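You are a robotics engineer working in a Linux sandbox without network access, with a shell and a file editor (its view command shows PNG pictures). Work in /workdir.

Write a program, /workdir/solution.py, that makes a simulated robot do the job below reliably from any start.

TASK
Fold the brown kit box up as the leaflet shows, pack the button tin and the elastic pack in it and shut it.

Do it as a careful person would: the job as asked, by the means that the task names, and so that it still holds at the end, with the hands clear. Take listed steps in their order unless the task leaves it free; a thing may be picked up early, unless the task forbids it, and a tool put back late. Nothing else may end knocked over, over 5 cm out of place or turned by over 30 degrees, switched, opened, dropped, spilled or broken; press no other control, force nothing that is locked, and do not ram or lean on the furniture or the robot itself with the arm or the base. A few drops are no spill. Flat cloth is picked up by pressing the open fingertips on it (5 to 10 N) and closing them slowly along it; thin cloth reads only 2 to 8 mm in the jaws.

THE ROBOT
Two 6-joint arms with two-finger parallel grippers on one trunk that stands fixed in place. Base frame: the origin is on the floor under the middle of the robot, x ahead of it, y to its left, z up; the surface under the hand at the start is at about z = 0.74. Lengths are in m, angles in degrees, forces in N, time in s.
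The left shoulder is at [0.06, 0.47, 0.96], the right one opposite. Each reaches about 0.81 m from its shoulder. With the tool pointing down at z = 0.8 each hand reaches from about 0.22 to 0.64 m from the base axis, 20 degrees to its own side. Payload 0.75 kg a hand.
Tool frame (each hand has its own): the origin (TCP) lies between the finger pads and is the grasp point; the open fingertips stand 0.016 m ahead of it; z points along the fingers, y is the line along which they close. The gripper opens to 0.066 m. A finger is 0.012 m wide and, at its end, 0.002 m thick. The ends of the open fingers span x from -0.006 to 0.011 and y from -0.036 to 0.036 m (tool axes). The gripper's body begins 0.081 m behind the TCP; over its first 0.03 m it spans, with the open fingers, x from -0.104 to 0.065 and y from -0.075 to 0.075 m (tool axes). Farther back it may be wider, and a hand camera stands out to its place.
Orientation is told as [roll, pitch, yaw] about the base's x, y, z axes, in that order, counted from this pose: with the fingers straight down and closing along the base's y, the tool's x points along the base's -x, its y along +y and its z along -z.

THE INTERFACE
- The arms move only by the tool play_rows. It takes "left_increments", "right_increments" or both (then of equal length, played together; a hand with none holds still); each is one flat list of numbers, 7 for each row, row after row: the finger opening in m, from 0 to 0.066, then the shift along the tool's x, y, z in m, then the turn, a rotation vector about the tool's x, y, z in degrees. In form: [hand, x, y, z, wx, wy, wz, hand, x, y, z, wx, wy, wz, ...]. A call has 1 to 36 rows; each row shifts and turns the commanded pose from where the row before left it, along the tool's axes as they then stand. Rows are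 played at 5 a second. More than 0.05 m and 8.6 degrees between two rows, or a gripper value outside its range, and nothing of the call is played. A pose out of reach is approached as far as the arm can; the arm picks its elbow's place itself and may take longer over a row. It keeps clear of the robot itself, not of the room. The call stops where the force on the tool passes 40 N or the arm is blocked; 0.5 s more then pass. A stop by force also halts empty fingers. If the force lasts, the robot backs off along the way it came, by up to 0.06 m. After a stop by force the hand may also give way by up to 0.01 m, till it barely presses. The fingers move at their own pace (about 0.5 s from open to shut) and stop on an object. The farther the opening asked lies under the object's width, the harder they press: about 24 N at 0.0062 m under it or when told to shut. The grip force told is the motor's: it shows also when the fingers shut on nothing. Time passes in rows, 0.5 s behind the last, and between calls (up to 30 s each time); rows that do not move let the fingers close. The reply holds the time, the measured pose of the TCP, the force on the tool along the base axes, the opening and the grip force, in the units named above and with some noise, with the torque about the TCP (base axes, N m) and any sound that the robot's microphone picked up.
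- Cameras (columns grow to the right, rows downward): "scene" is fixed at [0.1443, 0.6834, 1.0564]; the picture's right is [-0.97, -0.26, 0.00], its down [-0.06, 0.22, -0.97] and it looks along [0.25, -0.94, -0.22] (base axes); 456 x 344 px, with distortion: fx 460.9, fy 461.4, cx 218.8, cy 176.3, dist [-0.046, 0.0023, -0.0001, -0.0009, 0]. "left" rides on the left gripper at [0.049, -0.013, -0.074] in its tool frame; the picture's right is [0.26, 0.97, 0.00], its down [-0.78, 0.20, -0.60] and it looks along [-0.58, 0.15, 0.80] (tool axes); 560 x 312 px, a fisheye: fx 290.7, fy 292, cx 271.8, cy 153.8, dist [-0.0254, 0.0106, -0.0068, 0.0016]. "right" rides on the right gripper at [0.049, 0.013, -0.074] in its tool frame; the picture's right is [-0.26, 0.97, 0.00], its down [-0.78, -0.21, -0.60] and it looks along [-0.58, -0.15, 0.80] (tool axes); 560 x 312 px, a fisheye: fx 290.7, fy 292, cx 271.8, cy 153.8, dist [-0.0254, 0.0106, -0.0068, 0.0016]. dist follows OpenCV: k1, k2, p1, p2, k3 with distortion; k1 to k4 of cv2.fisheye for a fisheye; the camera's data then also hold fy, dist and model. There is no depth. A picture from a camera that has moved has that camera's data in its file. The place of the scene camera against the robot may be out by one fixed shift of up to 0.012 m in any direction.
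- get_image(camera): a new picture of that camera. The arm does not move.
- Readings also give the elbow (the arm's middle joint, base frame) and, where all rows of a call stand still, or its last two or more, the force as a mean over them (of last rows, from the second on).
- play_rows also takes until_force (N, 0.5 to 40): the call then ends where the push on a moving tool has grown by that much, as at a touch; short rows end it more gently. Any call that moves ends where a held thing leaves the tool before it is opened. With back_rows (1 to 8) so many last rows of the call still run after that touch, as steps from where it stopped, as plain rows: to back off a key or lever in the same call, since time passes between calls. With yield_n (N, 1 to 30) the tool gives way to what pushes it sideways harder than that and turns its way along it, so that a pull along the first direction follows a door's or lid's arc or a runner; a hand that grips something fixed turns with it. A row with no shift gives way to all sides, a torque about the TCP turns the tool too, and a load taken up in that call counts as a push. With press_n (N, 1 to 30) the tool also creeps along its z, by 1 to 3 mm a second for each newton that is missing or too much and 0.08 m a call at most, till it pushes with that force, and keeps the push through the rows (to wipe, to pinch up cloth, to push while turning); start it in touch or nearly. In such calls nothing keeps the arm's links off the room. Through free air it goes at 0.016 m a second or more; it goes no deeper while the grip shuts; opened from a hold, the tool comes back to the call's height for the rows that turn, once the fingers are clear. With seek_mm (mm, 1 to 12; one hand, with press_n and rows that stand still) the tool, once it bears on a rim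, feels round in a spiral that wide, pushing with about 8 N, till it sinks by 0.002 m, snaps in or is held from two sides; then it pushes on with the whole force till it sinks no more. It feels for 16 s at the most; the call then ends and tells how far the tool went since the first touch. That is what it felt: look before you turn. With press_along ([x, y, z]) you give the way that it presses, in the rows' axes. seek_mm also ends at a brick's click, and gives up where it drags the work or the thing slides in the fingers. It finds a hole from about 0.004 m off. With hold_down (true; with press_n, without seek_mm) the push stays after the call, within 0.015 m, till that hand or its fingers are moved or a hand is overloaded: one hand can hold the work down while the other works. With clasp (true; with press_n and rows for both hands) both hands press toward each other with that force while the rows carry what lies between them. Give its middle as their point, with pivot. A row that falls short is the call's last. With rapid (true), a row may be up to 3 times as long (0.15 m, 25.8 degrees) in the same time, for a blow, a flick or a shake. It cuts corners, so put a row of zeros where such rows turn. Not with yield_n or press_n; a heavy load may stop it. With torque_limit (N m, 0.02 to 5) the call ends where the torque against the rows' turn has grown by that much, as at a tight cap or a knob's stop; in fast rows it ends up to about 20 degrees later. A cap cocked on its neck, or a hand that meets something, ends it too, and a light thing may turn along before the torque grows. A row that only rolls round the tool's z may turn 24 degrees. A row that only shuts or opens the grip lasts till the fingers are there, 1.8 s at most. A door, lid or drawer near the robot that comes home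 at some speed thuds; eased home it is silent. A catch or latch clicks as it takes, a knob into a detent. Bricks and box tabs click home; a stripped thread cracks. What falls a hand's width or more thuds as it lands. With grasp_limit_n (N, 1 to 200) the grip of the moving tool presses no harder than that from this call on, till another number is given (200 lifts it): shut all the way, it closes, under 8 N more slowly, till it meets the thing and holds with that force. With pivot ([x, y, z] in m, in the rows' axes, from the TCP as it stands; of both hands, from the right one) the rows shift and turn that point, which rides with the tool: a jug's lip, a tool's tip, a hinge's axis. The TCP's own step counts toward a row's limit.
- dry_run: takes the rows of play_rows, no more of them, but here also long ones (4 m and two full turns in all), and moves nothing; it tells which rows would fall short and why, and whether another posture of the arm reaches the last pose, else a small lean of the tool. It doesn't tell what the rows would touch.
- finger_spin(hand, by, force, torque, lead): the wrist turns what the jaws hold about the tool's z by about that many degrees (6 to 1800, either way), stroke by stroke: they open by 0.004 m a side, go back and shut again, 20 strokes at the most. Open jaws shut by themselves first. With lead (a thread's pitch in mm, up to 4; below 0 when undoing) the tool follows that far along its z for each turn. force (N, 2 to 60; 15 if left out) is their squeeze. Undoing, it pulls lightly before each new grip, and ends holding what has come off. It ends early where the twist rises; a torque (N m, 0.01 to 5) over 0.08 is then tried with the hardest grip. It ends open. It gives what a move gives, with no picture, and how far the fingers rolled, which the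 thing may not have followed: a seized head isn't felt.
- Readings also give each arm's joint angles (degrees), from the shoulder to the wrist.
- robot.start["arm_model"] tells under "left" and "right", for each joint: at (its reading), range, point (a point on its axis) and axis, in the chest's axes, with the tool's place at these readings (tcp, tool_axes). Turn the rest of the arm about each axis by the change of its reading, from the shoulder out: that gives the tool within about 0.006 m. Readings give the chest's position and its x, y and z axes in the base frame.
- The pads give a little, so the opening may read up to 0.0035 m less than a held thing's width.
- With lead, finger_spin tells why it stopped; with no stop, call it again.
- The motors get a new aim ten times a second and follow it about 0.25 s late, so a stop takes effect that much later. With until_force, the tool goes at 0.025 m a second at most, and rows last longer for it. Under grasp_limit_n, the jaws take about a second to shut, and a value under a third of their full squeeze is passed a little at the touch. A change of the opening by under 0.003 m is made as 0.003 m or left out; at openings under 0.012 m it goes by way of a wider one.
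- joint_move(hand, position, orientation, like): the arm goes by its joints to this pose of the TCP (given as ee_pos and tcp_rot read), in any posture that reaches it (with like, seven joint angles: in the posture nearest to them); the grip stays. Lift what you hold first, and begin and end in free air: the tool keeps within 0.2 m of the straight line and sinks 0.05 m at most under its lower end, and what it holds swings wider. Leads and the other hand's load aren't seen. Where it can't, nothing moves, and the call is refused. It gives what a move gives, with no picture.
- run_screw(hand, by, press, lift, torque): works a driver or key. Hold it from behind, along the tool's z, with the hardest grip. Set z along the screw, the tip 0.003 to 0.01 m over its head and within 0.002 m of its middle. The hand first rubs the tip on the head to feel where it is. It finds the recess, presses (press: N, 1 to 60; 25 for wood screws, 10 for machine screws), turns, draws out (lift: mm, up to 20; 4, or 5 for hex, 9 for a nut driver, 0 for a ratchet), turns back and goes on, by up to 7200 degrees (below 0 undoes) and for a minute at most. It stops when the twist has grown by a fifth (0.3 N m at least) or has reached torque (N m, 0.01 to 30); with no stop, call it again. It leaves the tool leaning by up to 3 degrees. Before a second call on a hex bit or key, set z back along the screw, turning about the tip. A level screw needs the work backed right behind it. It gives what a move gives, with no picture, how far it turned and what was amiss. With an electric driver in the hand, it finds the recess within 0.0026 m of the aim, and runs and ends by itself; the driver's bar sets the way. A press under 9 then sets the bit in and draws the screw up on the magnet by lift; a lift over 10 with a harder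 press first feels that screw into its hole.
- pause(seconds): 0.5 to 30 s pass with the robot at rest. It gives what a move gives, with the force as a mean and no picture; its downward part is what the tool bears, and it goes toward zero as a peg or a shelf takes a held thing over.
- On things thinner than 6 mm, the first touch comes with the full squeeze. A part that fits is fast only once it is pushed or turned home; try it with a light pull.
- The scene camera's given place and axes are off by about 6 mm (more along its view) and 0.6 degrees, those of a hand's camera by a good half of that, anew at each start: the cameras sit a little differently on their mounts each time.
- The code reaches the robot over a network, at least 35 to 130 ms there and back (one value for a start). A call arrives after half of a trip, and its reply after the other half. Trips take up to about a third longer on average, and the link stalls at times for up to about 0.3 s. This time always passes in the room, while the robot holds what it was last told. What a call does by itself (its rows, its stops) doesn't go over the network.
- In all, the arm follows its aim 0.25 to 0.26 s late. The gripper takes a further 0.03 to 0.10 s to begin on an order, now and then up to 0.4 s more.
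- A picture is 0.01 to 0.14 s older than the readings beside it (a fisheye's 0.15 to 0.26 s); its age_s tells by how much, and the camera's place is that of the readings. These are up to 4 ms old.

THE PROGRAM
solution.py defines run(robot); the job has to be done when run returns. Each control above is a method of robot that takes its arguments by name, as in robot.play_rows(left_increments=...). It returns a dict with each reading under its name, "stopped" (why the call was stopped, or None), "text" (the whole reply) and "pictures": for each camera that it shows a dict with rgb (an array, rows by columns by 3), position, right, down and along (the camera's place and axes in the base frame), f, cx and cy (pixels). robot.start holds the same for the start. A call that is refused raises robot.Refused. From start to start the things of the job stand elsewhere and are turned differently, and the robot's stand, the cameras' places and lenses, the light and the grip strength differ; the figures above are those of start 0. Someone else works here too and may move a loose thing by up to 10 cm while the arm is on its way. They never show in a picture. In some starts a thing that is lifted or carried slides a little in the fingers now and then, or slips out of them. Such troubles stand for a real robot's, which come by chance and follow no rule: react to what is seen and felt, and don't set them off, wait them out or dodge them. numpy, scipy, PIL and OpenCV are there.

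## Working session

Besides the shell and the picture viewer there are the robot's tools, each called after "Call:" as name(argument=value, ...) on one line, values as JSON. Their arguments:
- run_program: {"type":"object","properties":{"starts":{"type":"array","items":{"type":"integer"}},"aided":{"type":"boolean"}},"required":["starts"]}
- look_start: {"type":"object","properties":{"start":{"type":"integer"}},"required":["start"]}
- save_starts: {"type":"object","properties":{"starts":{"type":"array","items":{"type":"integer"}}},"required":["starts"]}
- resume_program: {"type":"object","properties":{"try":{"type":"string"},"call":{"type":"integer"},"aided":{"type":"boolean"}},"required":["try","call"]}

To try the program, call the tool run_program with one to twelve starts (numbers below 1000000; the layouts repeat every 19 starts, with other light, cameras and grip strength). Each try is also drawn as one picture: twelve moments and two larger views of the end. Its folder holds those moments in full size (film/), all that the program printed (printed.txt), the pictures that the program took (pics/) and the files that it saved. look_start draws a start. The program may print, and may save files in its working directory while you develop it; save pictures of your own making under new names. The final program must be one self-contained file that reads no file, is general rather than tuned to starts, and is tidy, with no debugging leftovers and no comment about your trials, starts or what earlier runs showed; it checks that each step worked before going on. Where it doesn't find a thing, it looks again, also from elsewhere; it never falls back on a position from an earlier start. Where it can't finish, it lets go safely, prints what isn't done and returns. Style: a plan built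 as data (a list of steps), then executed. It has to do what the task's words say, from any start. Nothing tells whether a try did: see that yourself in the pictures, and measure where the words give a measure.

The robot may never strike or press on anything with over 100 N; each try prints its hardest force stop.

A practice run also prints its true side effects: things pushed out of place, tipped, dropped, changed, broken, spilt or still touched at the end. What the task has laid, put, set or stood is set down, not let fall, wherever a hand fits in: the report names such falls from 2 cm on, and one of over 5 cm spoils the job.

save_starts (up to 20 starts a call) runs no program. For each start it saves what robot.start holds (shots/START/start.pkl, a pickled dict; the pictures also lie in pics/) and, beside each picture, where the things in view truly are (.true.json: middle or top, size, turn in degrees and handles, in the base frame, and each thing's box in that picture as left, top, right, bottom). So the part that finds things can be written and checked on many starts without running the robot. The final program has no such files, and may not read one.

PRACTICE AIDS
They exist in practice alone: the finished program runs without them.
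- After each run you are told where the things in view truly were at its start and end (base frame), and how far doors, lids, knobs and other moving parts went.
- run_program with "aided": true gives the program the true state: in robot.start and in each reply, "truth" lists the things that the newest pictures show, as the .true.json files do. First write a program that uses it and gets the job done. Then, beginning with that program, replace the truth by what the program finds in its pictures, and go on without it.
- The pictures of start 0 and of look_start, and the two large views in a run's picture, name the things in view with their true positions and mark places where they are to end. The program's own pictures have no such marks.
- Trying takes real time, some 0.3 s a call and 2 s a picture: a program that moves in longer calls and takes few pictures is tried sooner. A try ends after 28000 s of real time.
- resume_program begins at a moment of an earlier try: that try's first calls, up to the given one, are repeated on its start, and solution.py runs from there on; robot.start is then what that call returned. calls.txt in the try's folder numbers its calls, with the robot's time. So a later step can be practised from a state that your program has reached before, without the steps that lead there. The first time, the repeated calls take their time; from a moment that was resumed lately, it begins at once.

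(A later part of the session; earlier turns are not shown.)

View /workdir/v/a.png

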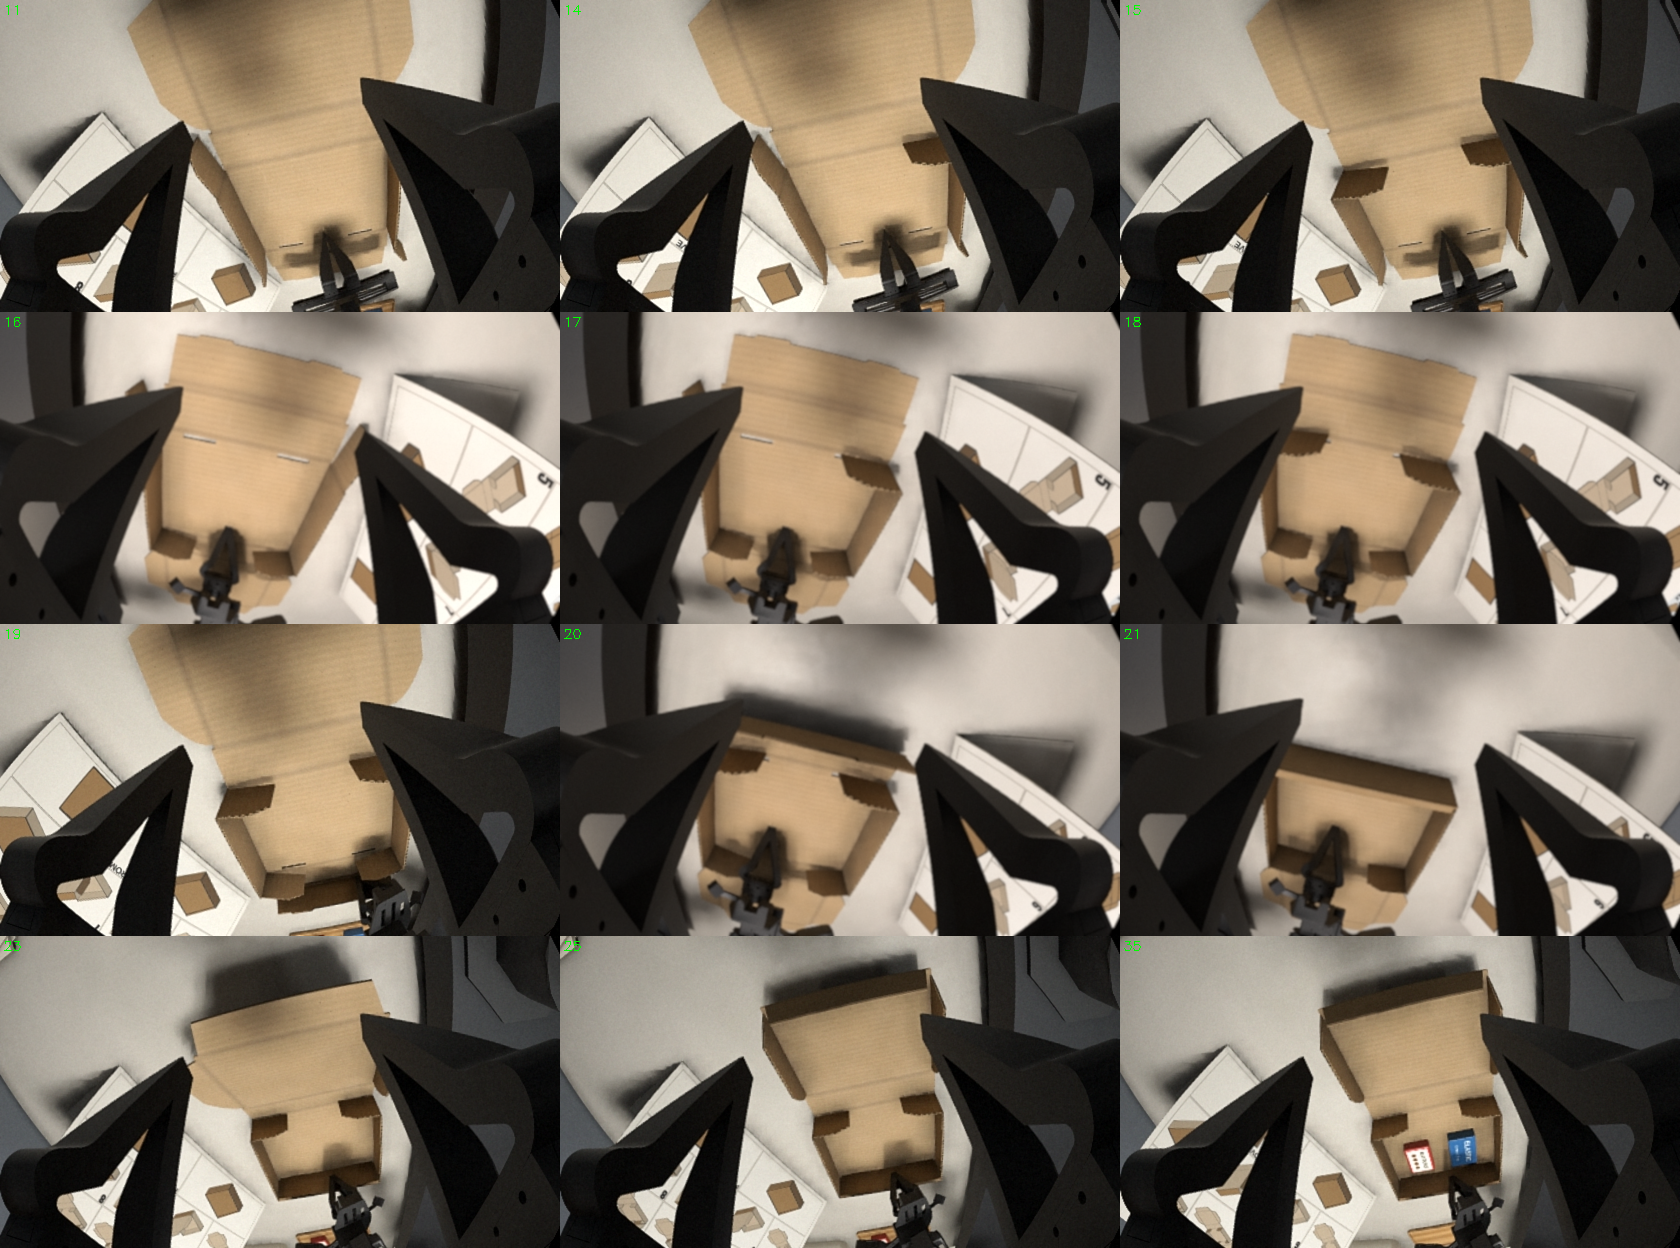

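```bash
cd /workdir && wc -l src/*.py && cat src/a_geometry.py
```

```text
  182 src/a_geometry.py
   91 src/b_camera.py
  161 src/b_sight.py
  114 src/b_sight2.py
  219 src/c_motion.py
   82 src/d_cell.py
  232 src/e_sides.py
  168 src/f_front.py
  160 src/g_lid.py
  137 src/h_pack.py
   70 src/i_plan.py
 1616 total
"""Folds the kit box, packs the button tin and the elastic pack into it and shuts it.

Lengths are in mm and angles in degrees; only joint angles and rotation vectors are in radians.
The box frame (u, v, w) stands on the table under the middle of the box's floor: v points to
the front wall, u along it, away from the robot, and w up.
"""
from dataclasses import dataclass, replace

import cv2
import numpy as np
from scipy.spatial.transform import Rotation

# ------------------------------------------------------------------------------ rotations

X, Y, Z = np.eye(3)
FINGERS_DOWN = np.diag([-1.0, 1.0, -1.0])


class Trouble(Exception):
    """A step did not come out as it should."""


def vec(*numbers):
    return np.array(numbers, float)


def rotation(vector):
    return cv2.Rodrigues(np.asarray(vector, float))[0]


def rotation_vector(matrix):
    return Rotation.from_matrix(matrix).as_rotvec()


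def turn(axis, degrees):
    return rotation(np.asarray(axis, float) * np.radians(degrees))


def angle_between(a, b):
    return np.degrees(np.linalg.norm(rotation_vector(a.T @ b)))


def heading(degrees):
    return vec(np.cos(np.radians(degrees)), np.sin(np.radians(degrees)), 0)


def aim(lean, toward, camera):
    """Tool axes with the fingers leaning toward one azimuth and the camera on the side of another."""
    return turn(heading(toward - 90), lean) @ turn(Z, camera + 180) @ FINGERS_DOWN


def swing(point, axes, pivot, axis, degrees):
    """A tool pose turned about an axis through the pivot."""
    m = turn(axis, degrees)
    return pivot + m @ (np.asarray(point, float) - pivot), m @ axes


# ------------------------------------------------------------------------------ the arms

UPPER_ARM, FOREARM, WRIST_TO_TCP, ELBOW_BEND = 305.9, 300.0, 199.7, np.radians(11.22)
SHOULDER = {"left": vec(60, 470, 960), "right": vec(60, -470, 960)}
JOINT_RANGE = np.radians([[-175, 175], [-104, 70], [26, 178], [-175, 175], [8.6, 126], [-175, 175]])
STIFFNESS = vec(150, 265, 227, 60, 37, 10) * 1000                    # N mm per radian
FRICTION_BAND = np.radians([0.31, 0.55, 0.46, 0.17, 0.12, 0.27])
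SAG = np.array([[0, 0, 0, 0], [5.5, 4.3, 0.6, 0], [0, 2.85, 5.7, -1],
                [0, 0, 8.7, 0.8], [0, 0, 3.5, 1.75], [0, 0, 0, 0]]) * 9.81e-6
TIP = vec(2.3, 0, 16)                                                # between the fingertips, tool axes


def arm_pose(side, q):
    """The TCP, the tool's axes, and each joint's axis with a point on it."""
    waist = rotation(Z * q[0])
    elbow = SHOULDER[side] + UPPER_ARM * (waist @ rotation(Y * (q[1] + ELBOW_BEND)))[:, 2]
    forearm = waist @ rotation(Y * (q[1] + q[2]))
    wrist = elbow + FOREARM * forearm[:, 2]
    rolled = forearm @ rotation(Z * q[3])
    axes = rolled @ rotation(Y * q[4]) @ rotation(Z * q[5])
    joints = np.array([Z, waist[:, 1], waist[:, 1], forearm[:, 2], rolled[:, 1], axes[:, 2]])
    points = np.array([SHOULDER[side], SHOULDER[side], elbow, wrist, wrist, wrist])
    return wrist + WRIST_TO_TCP * axes[:, 2], axes, joints, points


def arm_joints(side, tcp, axes):
    """The joint angles of a pose, with the elbow up and the wrist bent down."""
    d = tcp - WRIST_TO_TCP * axes[:, 2] - SHOULDER[side]
    waist = np.arctan2(d[1], d[0])
    elbow = np.arccos(np.clip((d @ d - UPPER_ARM ** 2 - FOREARM ** 2) / (2 * UPPER_ARM * FOREARM), -1, 1))
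    upper = np.arctan2(np.hypot(d[0], d[1]), d[2]) - np.arctan2(FOREARM * np.sin(elbow),
                                                                UPPER_ARM + FOREARM * np.cos(elbow))
    m = (rotation(Z * waist) @ rotation(Y * (upper + elbow))).T @ axes
    return vec(waist, upper - ELBOW_BEND, elbow + ELBOW_BEND, np.arctan2(m[1, 2], m[0, 2]),
               np.arccos(np.clip(m[2, 2], -1, 1)), np.arctan2(m[2, 1], -m[2, 0]))


def sag(side, q):
    """How far each joint gives way under the arm's own weight."""
    _, axes, joints, points = arm_pose(side, q)
    links = np.array([points[2] - points[0], points[3] - points[2], 100 * axes[:, 2], 100 * axes[:, 0]])
    return (SAG * (joints @ np.cross(links, Z).T)).sum(1)


def finger_points(opening, sides, depth):
    """Points on the fingers up to a depth behind their tips, in tool axes from TIP."""
    d, k, outer = (a.ravel() for a in np.meshgrid(np.arange(0, depth + 1, 2.0), np.linspace(0, 1, 5), (0, 1)))
    x = (-4.9 - 0.364 * d) * (1 - k) + (4.9 + 0.23 * d) * k
    y = opening / 2 + np.where(outer, 2 + 0.364 * d, 0.087 * d)
    return np.concatenate([np.c_[x, side * y, -d] for side in sides])


def finger_at(point, axes, opening, finger):
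    """The waypoint that puts one fingertip (+1 or -1 along the tool's y) at a point."""
    return np.asarray(point, float) - axes[:, 1] * finger * opening / 2, axes, opening


# ------------------------------------------------------------------------------ the box

TABLE, CARD = 740.0, 3.0
FAR, NEAR = 1, -1                                                    # the box's ends, along u


def mirrored(outline):
    return [(-u, v) for u, v in outline][::-1]


def symmetric(half):
    return half + mirrored(half)


def end(part, s):
    return ("far " if s > 0 else "near ") + part


# name: (parent, point on the hinge, direction of the hinge, outline in the flat blank)
PANELS = {
    "floor": (None, None, None, symmetric([(96.5, -86.6), (96.5, 86.6)])),
    "front": ("floor", (0, 86.6), (1, 0), symmetric([(95, 86.6), (95, 135.7)])),
    "top": ("front", (0, 135.7), (1, 0), symmetric([(93, 135.7), (93, 142.5)])),
    "inner": ("top", (0, 142.5), (1, 0),
              symmetric([(92, 142.5), (92, 187.5), (72, 187.5), (70, 190.7), (40, 190.7), (38, 187.5)])),
    "back": ("floor", (0, -86.6), (-1, 0), symmetric([(95, -135.4), (95, -86.6)])),
    "lid": ("back", (0, -135.4), (-1, 0), symmetric([(92, -298.1), (92, -135.4)])),
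    "flap": ("lid", (0, -298.1), (-1, 0), symmetric([(76, -338), (88, -298.1)])),
}
for _s, _draw in ((FAR, list), (NEAR, mirrored)):
    PANELS[end("side", _s)] = ("floor", (96.5 * _s, 0), (0, -_s), _draw(
        [(96.5, -83.2), (145.5, -83.2), (145.5, 83.2), (96.5, 83.2)]))
    PANELS[end("front ear", _s)] = (end("side", _s), (0, 83.2), (1, 0), _draw(
        [(100, 83.2), (143.6, 83.2), (143.6, 122), (133.5, 141.6), (100, 141.6)]))
    PANELS[end("back ear", _s)] = (end("side", _s), (0, -83.2), (-1, 0), _draw(
        [(100, -83.2), (100, -139.2), (133, -139.2), (143.4, -120), (143.4, -83.2)]))
    PANELS[end("wing", _s)] = ("lid", (92 * _s, 0), (0, -_s), _draw(
        [(92, -141), (92, -290.7), (131.7, -277), (131.7, -186), (122, -166), (108.3, -149)]))


def panel_frame(name, angles):
    """Axes and shift that take a panel from the flat blank to its place at these hinge angles."""
    parent, point, direction, _ = PANELS[name]
    if parent is None:
        return np.eye(3), np.zeros(3)
    axes, shift = panel_frame(parent, angles)
    fold, pivot = turn((*direction, 0), angles.get(name, 0)), vec(*point, CARD / 2)
    return axes @ fold, shift + axes @ (pivot - fold @ pivot)


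def spot(name, angles, u, v, w=0.0):
    """Where a point of a panel lies, and the panel's axes."""
    axes, shift = panel_frame(name, angles)
    return axes @ vec(u, v, w) + shift, axes


def against(name, angles, u, v, axes, opening, finger, bite=0.0):
    """The waypoint that lays one finger against a panel's outer face, its tip over (u, v)."""
    frame, shift = panel_frame(name, angles)
    middle = vec(u, v, 0) - frame.T @ axes[:, 1] * finger * opening / 2
    points = middle + finger_points(opening, [finger], 78 if name == "lid" else 68) @ (frame.T @ axes).T
    if name == "lid":
        over = points[:, 1] > PANELS["flap"][3][0][1]
    else:
        outline = np.float32(PANELS[name][3])
        over = np.array([cv2.pointPolygonTest(outline, (float(a), float(b)), False) >= 0 for a, b in points[:, :2]])
    middle[2] -= points[over, 2].max() - bite
    return frame @ middle + shift, axes, opening
```

```bash
cd /workdir && cat src/b_camera.py src/b_sight.py
```

```text
# ------------------------------------------------------------------------------ the hand cameras

def project(lens, points):
    """Pixels of points given in a fisheye camera's axes."""
    k = lens["dist"]
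    radius = np.hypot(points[..., 0], points[..., 1]) + 1e-9
    angle = np.arctan2(radius, points[..., 2])
    square = np.minimum(angle, 1.4) ** 2
    scale = angle * (1 + square * (k[0] + square * (k[1] + square * (k[2] + square * k[3])))) / radius
    return points[..., :2] * scale[..., None] * (lens["f"], lens["fy"]) + (lens["cx"], lens["cy"])


def unproject(lens, pixels):
    """Rays through pixels, in the camera's axes."""
    matrix = np.array([[lens["f"], 0, lens["cx"]], [0, lens["fy"], lens["cy"]], [0, 0, 1]], float)
    flat = cv2.fisheye.undistortPoints(np.float64(pixels).reshape(-1, 1, 2), matrix, np.float64(lens["dist"]))
    return np.c_[flat.reshape(-1, 2), np.ones(len(flat))]


def sample(image, pixels):
    pixels = np.float32(pixels)
    return cv2.remap(image, pixels[..., 0], pixels[..., 1], cv2.INTER_LINEAR, borderMode=cv2.BORDER_REPLICATE)


def unit(vectors):
    return vectors / (np.linalg.norm(vectors, axis=-1, keepdims=True) + 1e-9)


def across(directions):
    return np.c_[directions[:, 1], -directions[:, 0]]


def find_rises(image, pixels, normals, reach, hidden=None, relative=False):
    """Searches along each normal for the steepest rise of the image: its distance and its steepness."""
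    steps = np.arange(-reach - 1, reach + 1.01, 0.5)
    lines = pixels[:, None] + steps[None, :, None] * normals[:, None]
    beside = across(normals)[:, None]
    profile = (sample(image, lines) + sample(image, lines + beside) + sample(image, lines - beside)) / 3
    rise, steps = profile[:, 2:] - profile[:, :-2], steps[1:-1]
    if hidden is not None:
        blind = sample(hidden, lines)[:, 1:-1] > 0
        rise[blind | blind[:, [len(steps) // 2]]] = 0
    merit = rise / (profile[:, 1:-1] + 10) if relative else rise
    best = np.argmax(merit * np.exp(-0.5 * (steps / reach) ** 2), 1).clip(1, len(steps) - 2)
    before, peak, after = (rise[np.arange(len(best)), best + k] for k in (-1, 0, 1))
    fraction = np.clip((before - after) / np.minimum(before - 2 * peak + after, -1e-6), -1, 1)
    return steps[best] + 0.25 * fraction, peak * (before > 0) * (after > 0)


FINGER_EDGES = [((-2.6, 0, 16), (7.1, 0, 16), np.linspace(0.25, 0.75, 8)),
                ((-23.5, 6.5, -42), (-2.6, 0, 16), np.linspace(0.06, 0.94, 20)),
                ((7.1, 1.5, 16), (14, 13, -14), np.linspace(0.06, 0.94, 20))]


def camera_mount(picture, tcp, tool_axes, opening):
    """The camera's place and axes on the gripper, corrected by where it sees the open fingers."""
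    eye = tool_axes.T @ (1000 * np.asarray(picture["position"]) - tcp)
    left, _, right = np.linalg.svd(np.array([picture[k] for k in ("right", "down", "along")]) @ tool_axes)
    points, directions = [], []
    for finger in (-1, 1):
        for a, b, parts in FINGER_EDGES:
            a, b = ((vec(*p) + Y * opening / 2) * (1, finger, 1) for p in (a, b))
            points += list(a + parts[:, None] * (b - a))
            directions += [unit(b - a) * finger] * len(parts)
    points, directions = np.array(points), np.array(directions)
    red = cv2.GaussianBlur(np.float32(picture["rgb"][..., 0]), (0, 0), 0.7)

    def mount(error):
        return eye + 3 * error[:3], rotation(0.003 * error[3:]) @ left @ right

    def seen(error, where):
        place, axes = mount(error)
        return project(picture, (where - place) @ axes.T)

    error = np.zeros(6)
    for reach in (22, 12, 6, 3, 2):
        pixels = seen(error, points)
        normals = across(unit(seen(error, points + directions) - pixels))
        distance, steepness = find_rises(red, pixels, normals, reach, relative=reach > 4)
        found = (steepness > 6) & (pixels[:, 1] < len(red) - 4)
        edges = pixels + distance[:, None] * normals
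        for _ in range(3):
            pixels = seen(error, points)
            miss = ((pixels - edges) * normals).sum(1)
            slope = np.stack([((seen(error + 0.01 * e, points) - pixels) * normals).sum(1) / 0.01
                              for e in np.eye(6)], 1)
            weight = found / (1 + (miss / max(0.5, reach / 5)) ** 2)
            error = error - np.linalg.solve(slope.T * weight @ slope + np.eye(6), slope.T @ (weight * miss) + error)
    return mount(error)


# ------------------------------------------------------------------------------ seeing the box

HINGES = [name for name in PANELS if name != "floor"]
ARM_SLOT = {"left": 0, "right": 9}
BOX_SLOT, HINGE_SLOT = 18, 21
SLOTS = HINGE_SLOT + len(HINGES)
WOBBLE = np.r_[[1.2] * 3, [0.005] * 3]           # what is left of the camera's error in any one picture
CARD_REDDER = 0.36                               # log(red / blue) of the card, less that of the table


def outline_points(outline, spacing, shortest, start):
    """Points along an outline, and the outward normals there."""
    points, normals = [], []
    for a, b in zip(np.array(outline, float), np.roll(outline, -1, 0)):
        length = np.linalg.norm(b - a)
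        count = max(1, int(length / spacing)) if length >= shortest else 0
        points += [a + (k + start) / count * (b - a) for k in range(count)]
        normals += [vec(b[1] - a[1], a[0] - b[0]) / length] * count
    return np.pad(points, ((0, 0), (0, 1))), np.pad(normals, ((0, 0), (0, 1)))


def carried_by(name):
    """The hinges that move a panel."""
    return [] if name == "floor" else [name] + carried_by(PANELS[name][0])


def blank_map():
    """Which panel lies at each millimetre of the flat blank."""
    image = np.full((600, 400), -1, np.int16)
    for index, panel in enumerate(PANELS.values()):
        cv2.fillPoly(image, [np.int32(np.round(np.array(panel[3]) + (200, 360)))], index)
    return image


CORNERS = {name: outline_points(panel[3], 45, 0, 0)[0] + Z * CARD / 2 for name, panel in PANELS.items()}
EDGES = {name: outline_points(panel[3], 5, 6, 0.5) for name, panel in PANELS.items()}
BLANK = blank_map()


def arm_offsets(state, side):
    return state[ARM_SLOT[side]:ARM_SLOT[side] + 6], state[ARM_SLOT[side] + 6:ARM_SLOT[side] + 9]


def box_frame(state):
    return rotation(Z * state[BOX_SLOT + 2]), vec(state[BOX_SLOT], state[BOX_SLOT + 1], TABLE)


def hinge_angles(state):
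    return dict(zip(HINGES, np.degrees(state[HINGE_SLOT:SLOTS])))


def panel_frames(state):
    """Every panel's axes and shift in the base frame."""
    box_axes, origin = box_frame(state)
    angles = hinge_angles(state)
    frames = {name: panel_frame(name, angles) for name in PANELS}
    return {name: (box_axes @ axes, box_axes @ shift + origin) for name, (axes, shift) in frames.items()}


def first_hit(frames, eye, points):
    """How far along the rays to these points the first panel lies, as a share of the way."""
    nearest = np.full(len(points), np.inf)
    for index, (axes, shift) in enumerate(frames.values()):
        start, rays = (eye - shift) @ axes, (points - eye) @ axes
        share = (CARD / 2 - start[2]) / (rays[:, 2] + 1e-12)
        cells = np.int32(np.clip(start[:2] + share[:, None] * rays[:, :2] + (200.5, 360.5), 0, (399, 599)))
        hit = (BLANK[cells[:, 1], cells[:, 0]] == index) & (share > 0)
        nearest = np.where(hit, np.minimum(nearest, share), nearest)
    return nearest


class View:
    """A picture from a hand's camera, sorted into card, table and neither."""

    def __init__(self, picture, side, joints, mount):
        self.lens, self.side, self.joints, self.mount = picture, side, joints, mount
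        self.rgb = cv2.GaussianBlur(np.float32(picture["rgb"]), (0, 0), 0.7) + 1
        red, blue = self.rgb[..., 0], self.rgb[..., 2]
        tint = cv2.blur(np.log(red / blue), (3, 3))
        counts, bins = np.histogram(tint[red > 90], np.arange(-0.1, 0.73, 0.02))
        counts, apart = np.sqrt(np.convolve(counts, (1, 2, 3, 2, 1), "same")), round(CARD_REDDER / 0.02)
        self.table_tint = bins[np.argmax(counts[:-apart] + counts[apart:])] + 0.01
        self.tint = tint - self.table_tint
        self.level = np.percentile(red, 80)
        bright = self.rgb.max(2) / self.level
        dark = np.uint8((bright < 0.2) | (bright < 0.4) & (-0.5 < self.tint) & (self.tint < 0.2))
        self.hidden = np.float32(cv2.dilate(cv2.morphologyEx(dark, cv2.MORPH_OPEN, np.ones((4, 4))), np.ones((5, 5))))
        self.hidden[:3] = self.hidden[-3:] = self.hidden[:, :3] = self.hidden[:, -3:] = 1
        self.paleness = (blue - red * np.exp(-self.table_tint - CARD_REDDER)) / self.level
        card = np.clip((self.tint - CARD_REDDER / 2) * 10, -1, 1) * (1 - self.hidden)
        self.card = cv2.resize(card, None, fx=0.5, fy=0.5, interpolation=cv2.INTER_AREA)

    def camera(self, state):
        """The camera's place and axes in the base frame; the state may end in six numbers of wobble."""
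        offsets, shift = arm_offsets(state, self.side)
        tcp, axes = arm_pose(self.side, self.joints + offsets)[:2]
        if len(state) > SLOTS:
            shift, axes = shift + state[SLOTS:SLOTS + 3], rotation(state[SLOTS + 3:]) @ axes
        return tcp + shift + axes @ self.mount[0], self.mount[1] @ axes.T

    def pixels(self, camera, points):
        return project(self.lens, (points - camera[0]) @ camera[1].T)

    def cover(self, camera, corners):
        """The part of the (halved) picture that panels with these corners cover."""
        pixels = np.int32(np.round(8 * self.pixels(camera, corners) - 4))
        mask, first = np.zeros(self.card.shape, np.uint8), 0
        for outline in CORNERS.values():
            cv2.fillPoly(mask, [pixels[first:first + len(outline)]], 1, shift=4)
            first += len(outline)
        return mask

    def evidence(self, camera, corners):
        return float(self.card[self.cover(camera, corners) > 0].sum())

    def outline(self, state):
        """Points of the box's edges that should show against the table: panel, place and outward step."""
        frames, camera = panel_frames(state), self.camera(state)
        names, points, outward, along = [], [], [], []
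        for name, (axes, shift) in frames.items():
            flat, normals = EDGES[name]
            eye = (camera[0] - shift) @ axes
            leaning_in = ((eye - flat) * normals).sum(1) > 0
            names += [name] * len(flat)
            points.append((flat + np.outer(leaning_in == (eye[2] < CARD / 2), Z * CARD)) @ axes.T + shift)
            outward.append(normals @ axes.T)
            along.append(np.cross(Z, normals) @ axes.T)
        names, points, outward, along = np.array(names), *map(np.concatenate, (points, outward, along))
        rays = unit(points - camera[0])
        step = unit(np.cross(along, rays))
        step *= np.sign((step * outward).sum(1))[:, None]
        clear = np.isinf(first_hit(frames, camera[0], points + 1.0 * step))
        clear &= np.isinf(first_hit(frames, camera[0], points + 3.5 * step))
        clear &= np.abs((rays * along).sum(1)) < 0.95
        clear &= sample(self.hidden, self.pixels(camera, points)[None])[0] == 0
        return names[clear], points[clear], step[clear], along[clear]

    def slopes(self, state, names, points, gradient):
        """How the points move in the picture, along the gradient's measure, with each number of the state."""
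        offsets, shift = arm_offsets(state, self.side)
        tcp, _, joints, pivots = arm_pose(self.side, self.joints + offsets)
        frames, slope, arm = panel_frames(state), np.zeros((len(points), SLOTS + 6)), ARM_SLOT[self.side]

        def turning(axis, pivot):
            return (gradient * np.cross(axis, points - pivot)).sum(1)

        for k in range(6):
            slope[:, arm + k] = -turning(joints[k], pivots[k] + shift)
        for k in range(3):
            slope[:, arm + 6 + k] = slope[:, SLOTS + k] = -gradient[:, k]
            slope[:, SLOTS + 3 + k] = -turning(np.eye(3)[k], tcp + shift)
        slope[:, BOX_SLOT:BOX_SLOT + 2] = gradient[:, :2]
        slope[:, BOX_SLOT + 2] = turning(Z, box_frame(state)[1])
        for k, hinge in enumerate(HINGES):
            _, point, direction, _ = PANELS[hinge]
            axes, place = frames[hinge]
            moved = np.isin(names, [name for name in PANELS if hinge in carried_by(name)])
            slope[:, HINGE_SLOT + k] = moved * turning(axes @ (*direction, 0), axes @ (*point, CARD / 2) + place)
        return slope
```

```bash
cd /workdir && cat src/b_sight2.py
```

```text
def all_corners(state):
    return np.concatenate([CORNERS[name] @ axes.T + shift for name, (axes, shift) in panel_frames(state).items()])


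class Belief:
    """One estimate, with its covariance, of both arms' offsets, the box's place and its hinge angles."""

    def __init__(self):
        arm = np.r_[np.radians([0.7, 0.7, 0.7, 2.5, 2, 1.5]), 4, 4, 2]
        self.state = np.zeros(SLOTS)
        self.spread = np.diag(np.r_[arm, arm, np.zeros(SLOTS - BOX_SLOT)] ** 2)

    def arm(self, side):
        return arm_offsets(self.state, side)

    def box(self):
        return box_frame(self.state)

    def angles(self):
        return hinge_angles(self.state)

    def doubt(self, hinge):
        slot = HINGE_SLOT + HINGES.index(hinge)
        return np.degrees(np.sqrt(max(self.spread[slot, slot], 0)))

    def expect(self, hinge, angle, doubt):
        """A hinge has been worked and should now rest near this angle; None keeps the angle."""
        slot = HINGE_SLOT + HINGES.index(hinge)
        if angle is not None:
            self.state[slot] = np.radians(angle)
        self.spread[slot] = self.spread[:, slot] = 0
        self.spread[slot, slot] = np.radians(doubt) ** 2

    def box_moved(self, doubt, place=None, yaw=0):
        """The box may have slid by about so many millimetres, from where it was or from a new place."""
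        box = np.arange(BOX_SLOT, HINGE_SLOT)
        if place is not None:
            self.state[box] = place[0], place[1], np.radians(yaw)
        self.spread[box, box] += vec(doubt, doubt, doubt / 170) ** 2

    def search(self, view, state, reach, sweep, steps):
        """The place of the box, on a grid round the state's, at which it covers the most card."""
        camera, corners, origin = view.camera(state), all_corners(state), box_frame(state)[1]
        shifts, best = np.linspace(-reach, reach, steps), (-np.inf, None)
        for yaw in np.radians(np.linspace(-sweep, sweep, 1 + 2 * (steps // 4))):
            turned = (corners - origin) @ rotation(Z * yaw).T + origin
            for x in shifts:
                for y in shifts:
                    merit = view.evidence(camera, turned + (x, y, 0)) - 0.2 * np.hypot(x, y)
                    best = max(best, (merit, (x, y, yaw)))
        state = state.copy()
        state[BOX_SLOT:HINGE_SLOT] += best[1]
        return state

    def search_hinges(self, view, state):
        """The doubtful hinges, one after the other, at the angles at which the box covers the most card."""
        camera, state = view.camera(state), state.copy()
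        for k, hinge in enumerate(HINGES):
            doubt, slot, best = self.doubt(hinge), HINGE_SLOT + k, (-np.inf, None)
            if doubt > 4:
                for share in np.linspace(-4, 4, 25):
                    state[slot] = self.state[slot] + np.radians(doubt * share)
                    best = max(best, (view.evidence(camera, all_corners(state)) - 5 * share ** 2, state[slot]))
                state[slot] = best[1]
        return state

    def fit(self, view, state, reaches):
        """Draws the box's outline onto the picture's edges: state, covariance, and edges found and sought."""
        prior, state = np.r_[self.state, np.zeros(6)], np.r_[state, np.zeros(6)]
        spread = np.diag(np.r_[np.zeros(SLOTS), WOBBLE ** 2])
        spread[:SLOTS, :SLOTS] = self.spread
        for reach in reaches:
            names, points, outward, along = view.outline(state)
            if len(points) < 20:
                return self.state, self.spread, 0, 1
            camera = view.camera(state)
            pixels = view.pixels(camera, points)
            normals = across(unit(view.pixels(camera, points + along) - pixels))
            normals *= np.sign(((view.pixels(camera, points + outward) - pixels) * normals).sum(1))[:, None]
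            distance, steepness = find_rises(view.paleness, pixels, normals, reach, view.hidden)
            found = steepness > 0.02
            gradient = np.stack([((view.pixels(camera, points + 0.1 * e) - pixels) * normals).sum(1) / 0.1
                                 for e in (X, Y, Z)], 1)
            slope, start, miss = view.slopes(state, names, points, gradient), state, distance
            for scale in (max(0.6, reach / 2), max(0.6, reach / 4), max(0.6, reach / 5)):
                weight = found / (1 + (miss / scale) ** 2) / max(1.5, reach / 2) ** 2
                after = np.linalg.solve(np.eye(len(state)) + spread @ (slope.T * weight @ slope), spread)
                state = prior + after @ slope.T @ (weight * (distance + slope @ (start - prior)))
                miss = distance - slope @ (state - start)
        after = (after + after.T)[:SLOTS, :SLOTS] / 2
        return state[:SLOTS], after, int((found & (np.abs(miss) < 1.2)).sum()), len(points)

    def observe(self, view):
        """Takes a picture into the estimate, if the box is found in it."""
        start = self.search_hinges(view, self.search(view, self.state, 16, 6, 9))
        tries = [self.fit(view, start, (14, 9, 6, 4, 3, 2.5)), self.fit(view, self.state, (18, 10, 6, 4, 3, 2.5))]
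        state, spread, found, sought = max(tries, key=lambda result: 2 * result[2] - result[3])
        good = found >= 30 and found >= 0.55 * sought
        if good:
            self.state, self.spread = state, spread
        self.last = found, sought
        return good

    def find(self, view, reach, sweep):
        """Looks for the box far and wide, and takes it up where it is found."""
        before = self.state, self.spread.copy()
        self.state = self.search(view, self.state, reach, sweep, 21)
        self.box_moved(40)
        if not self.observe(view):
            self.state, self.spread = before
            return False
        return True
```

```bash
cd /workdir && cat src/c_motion.py src/d_cell.py
```

```text
# ------------------------------------------------------------------------------ moving a hand

NO_FORCE = np.zeros(3)
ROWS_PER_SECOND, ROWS_PER_CALL = 5, 36
OPEN = 66


@dataclass(frozen=True)
class Order:
    """One row of a move: what is wanted, and the pose commanded so that the soft arm gets there."""
    joints: np.ndarray
    opening: float
    force: np.ndarray
    friction: np.ndarray
    nudge: np.ndarray
    tcp: np.ndarray
    axes: np.ndarray
    leg: int = 0


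def increment(before, after):
    shift = before.axes.T @ (after.tcp - before.tcp) / 1000
    twist = np.degrees(rotation_vector(before.axes.T @ after.axes))
    return [float(x) for x in (np.clip(after.opening, 0, OPEN) / 1000, *shift, *twist)]


class Hand:
    """An arm with its gripper and camera.

    A waypoint is (point, axes, opening, force) in the box frame: the point lies between the
    fingertips, and the force is what they are to exert. Entries left out or None stay as they are.
    """

    def __init__(self, cell, side, start):
        self.cell, self.side = cell, side
        self.read(start)
        self.bias, self.bias_readings = np.zeros(6), 0
        self.touch = None
        self.mount = None
        self.order = None
        self.resume(self.opening)
        self.order = replace(self.order, axes=FINGERS_DOWN)

    def read(self, reply):
        axes = Rotation.from_euler("xyz", reply[self.side + "_tcp_rot"], degrees=True).as_matrix()
        self.joints = arm_joints(self.side, 1000 * np.array(reply[self.side + "_ee_pos"]), axes @ FINGERS_DOWN)
        self.opening = 1000 * reply[self.side + "_opening"]
        self.readings = list(reply[self.side + "_joint angles"])

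    def resume(self, opening):
        """Takes the command up from where the arm stands, as the robot does after a stop."""
        tcp, axes = arm_pose(self.side, self.joints + sag(self.side, self.joints) + self.bias)[:2]
        self.order = Order(self.joints, opening, NO_FORCE, np.zeros(6), np.zeros(6), tcp, axes)

    def frames(self, joints):
        """The tip's place and the tool's axes in the box frame, by the calibration alone."""
        offsets, shift = self.cell.belief.arm(self.side)
        box_axes, box_origin = self.cell.belief.box()
        tcp, axes = arm_pose(self.side, joints + offsets)[:2]
        return box_axes.T @ (tcp + shift + axes @ TIP - box_origin), box_axes.T @ axes

    def level(self):
        """The correction in height that the last press on the box's floor has shown."""
        return NO_FORCE if self.touch is None else Z * (2 - self.frames(self.touch)[0][2])

    def tip(self):
        point, axes = self.frames(self.joints)
        return point + self.level(), axes

    def goal(self):
        point, axes = self.frames(self.order.joints)
        return point + self.level(), axes

    def extend(self, orders, **changes):
        """Appends rows that allow for sag, friction and the force to be exerted."""
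        last = orders[-1]
        order = replace(last, **changes)
        tcp, axes, joints, points = arm_pose(self.side, order.joints)
        torque = np.cross(joints, tcp + axes @ TIP - points) @ (self.cell.belief.box()[0] @ order.force)
        tcp, axes = arm_pose(self.side, order.joints + sag(self.side, order.joints) + self.bias + order.nudge
                             + order.friction * FRICTION_BAND + torque / STIFFNESS)[:2]
        twist = rotation_vector(last.axes.T @ axes)
        rows = int(max(np.linalg.norm(tcp - last.tcp) / 48, np.degrees(np.linalg.norm(twist)) / 8.4)) + 1
        for k in np.arange(1, rows + 1) / rows:
            orders.append(replace(order, tcp=last.tcp + k * (tcp - last.tcp), axes=last.axes @ rotation(k * twist)))

    def solve(self, point, axes):
        """The joint readings at which the tip has this pose."""
        offsets, shift = self.cell.belief.arm(self.side)
        box_axes, box_origin = self.cell.belief.box()
        tcp = box_axes @ (point - self.level() - axes @ TIP) + box_origin - shift
        return arm_joints(self.side, tcp, box_axes @ axes) - offsets

    def bring(self, joints, point):
        """Puts the tip on a point by the first three joints."""
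        offsets, shift = self.cell.belief.arm(self.side)
        box_axes, box_origin = self.cell.belief.box()
        wanted, joints = box_axes @ (point - self.level()) + box_origin - shift, joints + offsets
        for _ in range(5):
            tcp, axes, directions, points = arm_pose(self.side, joints)
            tip = tcp + axes @ TIP
            slope = np.cross(directions[:3], tip - points[:3]).T
            joints[:3] += np.linalg.solve(slope.T @ slope + 10 * np.eye(3), slope.T @ (wanted - tip))
        joints -= offsets
        if (joints < JOINT_RANGE[:, 0]).any() or (joints > JOINT_RANGE[:, 1]).any():
            raise Trouble(f"the {self.side} hand cannot reach {np.round(point)} of the box")
        return joints

    def plan(self, way, speed=150, spin=35, ramp=0, push=None):
        """Rows that take the tip along straight legs and ease out; ramp paces the jaws in mm/s."""
        orders = [self.order]
        here, axes = self.goal()
        for leg, waypoint in enumerate(way):
            last = orders[-1]
            given = list(waypoint) + [None] * (4 - len(waypoint))
            there, to_axes, opening, force = (old if new is None else new for new, old in
                                              zip(given, (here, axes, last.opening, last.force)))
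            there, force = np.array(there, float), np.array(force, float)
            change = self.solve(there, to_axes) - last.joints
            length, angle = np.linalg.norm(there - here), angle_between(axes, to_axes)
            seconds = max(length / speed, angle / spin, np.degrees(np.abs(change[3:]).max()) / 75,
                          abs(opening - last.opening) / ramp if ramp else 0)
            rows = max(1, int(np.ceil(seconds * ROWS_PER_SECOND - 0.01)))
            parts = list(np.arange(1, rows + 1) / rows)
            if leg == len(way) - 1 and max(length / 6, angle / 2) > rows:
                parts[-1:] = [1 - rest / rows for rest in (0.45, 0.17, 0.05, 0)]
            for k in parts:
                joints = self.bring(last.joints + k * change, here + k * (there - here))
                step = joints - orders[-1].joints
                self.extend(orders, joints=joints, leg=leg, force=last.force + k * (force - last.force),
                            opening=last.opening + k * (opening - last.opening) if ramp else opening,
                            friction=np.clip(orders[-1].friction + step / np.radians(0.05), -1, 1),
                            nudge=orders[-1].nudge * np.exp(-np.abs(step).max() / 0.15))
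            here, axes = there, to_axes
        if ramp:
            orders = self.delay_jaws(orders)
        if push is not None:
            force = orders[-1].force
            for k in (1 / 3, 2 / 3, 1):
                self.extend(orders, force=force + k * (np.array(push) - force))
        return orders[1:]

    def delay_jaws(self, orders):
        """The jaws answer sooner than the arm, and only to changes of 3 mm."""
        opening, delayed = orders[0].opening, orders[:1]
        for before, order in zip(orders, orders[1:]):
            if abs(before.opening - opening) >= 3.1:
                opening = before.opening
            delayed.append(replace(order, opening=opening))
        return delayed + orders[-1:]

    def go(self, *way, within=None, **pace):
        """Follows the waypoints, and carries on once after a stop."""
        for _ in range(2):
            orders = self.plan(way, **pace)
            stop = self.cell.play({self: orders})
            if not stop:
                break
            done = self.reached(orders).leg
            way = [merged(way[:done + 1], orders[0].force)] + list(way[done + 1:])
        else:
            if "force" in stop or "block" in stop:
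                raise Trouble(f"the {self.side} hand is held up: {stop}")
        if within:
            self.settle(within)

    def reached(self, orders):
        return min(reversed(orders), key=lambda order: np.abs(order.joints - self.joints).sum())

    def anchor(self):
        """In free air: states the commanded pose outright, as increments drift, and learns the arm's steady miss."""
        robot, order = self.cell.robot, self.order
        orientation = Rotation.from_matrix(order.axes @ FINGERS_DOWN).as_euler("xyz", degrees=True)
        try:
            self.cell.take(robot.joint_move(hand=self.side, position=list(order.tcp / 1000),
                                            orientation=list(orientation), like=self.readings))
        except robot.Refused:
            return
        self.bias_readings += 1
        part = np.clip(order.joints - self.joints + order.nudge, -0.01, 0.01) / min(self.bias_readings + 3, 10)
        self.bias = self.bias + part
        self.order = replace(order, nudge=order.nudge - part)

    def settle(self, within):
        """Nudges the joints till the tip rests on its goal."""
        for _ in range(6):
            if np.linalg.norm(self.tip()[0] - self.goal()[0]) < within:
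                return
            order, orders = self.order, [self.order]
            miss = order.joints - self.joints
            way = np.sign(miss)
            matters = np.abs(miss) * (450, 450, 350, 200, 200, 20) > 0.2
            reverses = matters & (way * order.friction <= 0.9)
            self.extend(orders, nudge=order.nudge + matters * miss - reverses * 0.25 * way * FRICTION_BAND,
                        friction=np.where(matters, way, order.friction))
            self.cell.play({self: orders[1:]})

    def press(self, force, point=None, **pace):
        self.go((point,), push=force, **pace)

    def back_off(self, opening, distance):
        """Opens the jaws and draws them back along the fingers."""
        point, axes = self.tip()
        self.go((point, axes, opening, NO_FORCE), STAY, STAY, (point - axes[:, 2] * distance,))


STAY, SHUT = (None,), (None, None, 0)


def merged(way, force):
    """The last of these waypoints with the entries that it inherits filled in."""
    entries = [None, None, None, force]
    for waypoint in way:
        for k, entry in enumerate(waypoint):
            if entry is not None:
                entries[k] = entry
    return tuple(entries)


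# ------------------------------------------------------------------------------ both hands

class Cell:
    """The robot with its two hands, and what it believes about the box."""

    def __init__(self, robot):
        self.robot, self.belief = robot, Belief()
        self.left, self.right = self.hands = [Hand(self, side, robot.start) for side in ("left", "right")]
        self.holding = self.just_looked = None
        self.clicks = 0
        for hand in self.hands:
            picture = robot.start["pictures"].get(hand.side) or self.picture(hand)
            hand.mount = camera_mount(picture, *arm_pose(hand.side, hand.joints)[:2], hand.opening)

    def take(self, reply):
        for hand in self.hands:
            hand.read(reply)
        self.clicks += sum(line.count("click") for line in reply["text"].splitlines() if line.startswith("heard"))
        return reply

    def play(self, moves):
        """Plays each hand's orders; tells why the robot stopped, if it did."""
        self.just_looked = None
        rows = max(map(len, moves.values()))
        moves = {hand: orders + orders[-1:] * (rows - len(orders)) for hand, orders in moves.items()}
        for first in range(0, rows, ROWS_PER_CALL):
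            batch = {hand: orders[first:first + ROWS_PER_CALL] for hand, orders in moves.items()}
            increments = {hand.side + "_increments": sum(map(increment, [hand.order] + orders, orders), [])
                          for hand, orders in batch.items()}
            if rows > 2 and "short" in self.robot.dry_run(**increments)["text"]:
                raise Trouble("a move would fall short")
            stop = self.take(self.robot.play_rows(**increments))["stopped"]
            for hand, orders in batch.items():
                hand.order = hand.reached(orders) if stop else orders[-1]
            if stop:
                self.resume(moves)
                return stop
        return None

    def resume(self, moving):
        """A stop also ends the push of the hand that stood still: it presses again."""
        for hand in self.hands:
            force = hand.order.force
            hand.resume(hand.order.opening)
            if hand not in moving and force.any():
                self.play({hand: hand.plan([STAY], push=0.9 * force)})

    def together(self, left_way, right_way):
        if self.play({self.left: self.left.plan(left_way), self.right: self.right.plan(right_way)}):
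            raise Trouble("the hands were stopped on their way")

    def wait(self, seconds):
        self.take(self.robot.pause(seconds=seconds))

    def picture(self, hand):
        return self.robot.get_image(camera=hand.side)["pictures"][hand.side]

    def view(self, hand):
        hand.anchor()
        return View(self.picture(hand), hand.side, hand.joints, hand.mount)

    def from_base(self, point, axes):
        """A pose of the base frame in the box frame."""
        box_axes, origin = self.belief.box()
        return box_axes.T @ (np.asarray(point, float) - origin), box_axes.T @ axes

    def angle(self, hinge):
        return self.belief.angles()[hinge]

    def look(self, hand, *lookouts):
        """Finds the box again, from the first of the lookouts from which it can be made out."""
        if self.just_looked is hand and lookouts[1:]:
            return
        for lookout in lookouts:
            hand.go(lookout, speed=200, spin=60)
            view = self.view(hand)
            if self.belief.observe(view) or self.belief.find(view, 130, 40):
                self.just_looked = hand
                return
        raise Trouble("the box is not to be made out")
```

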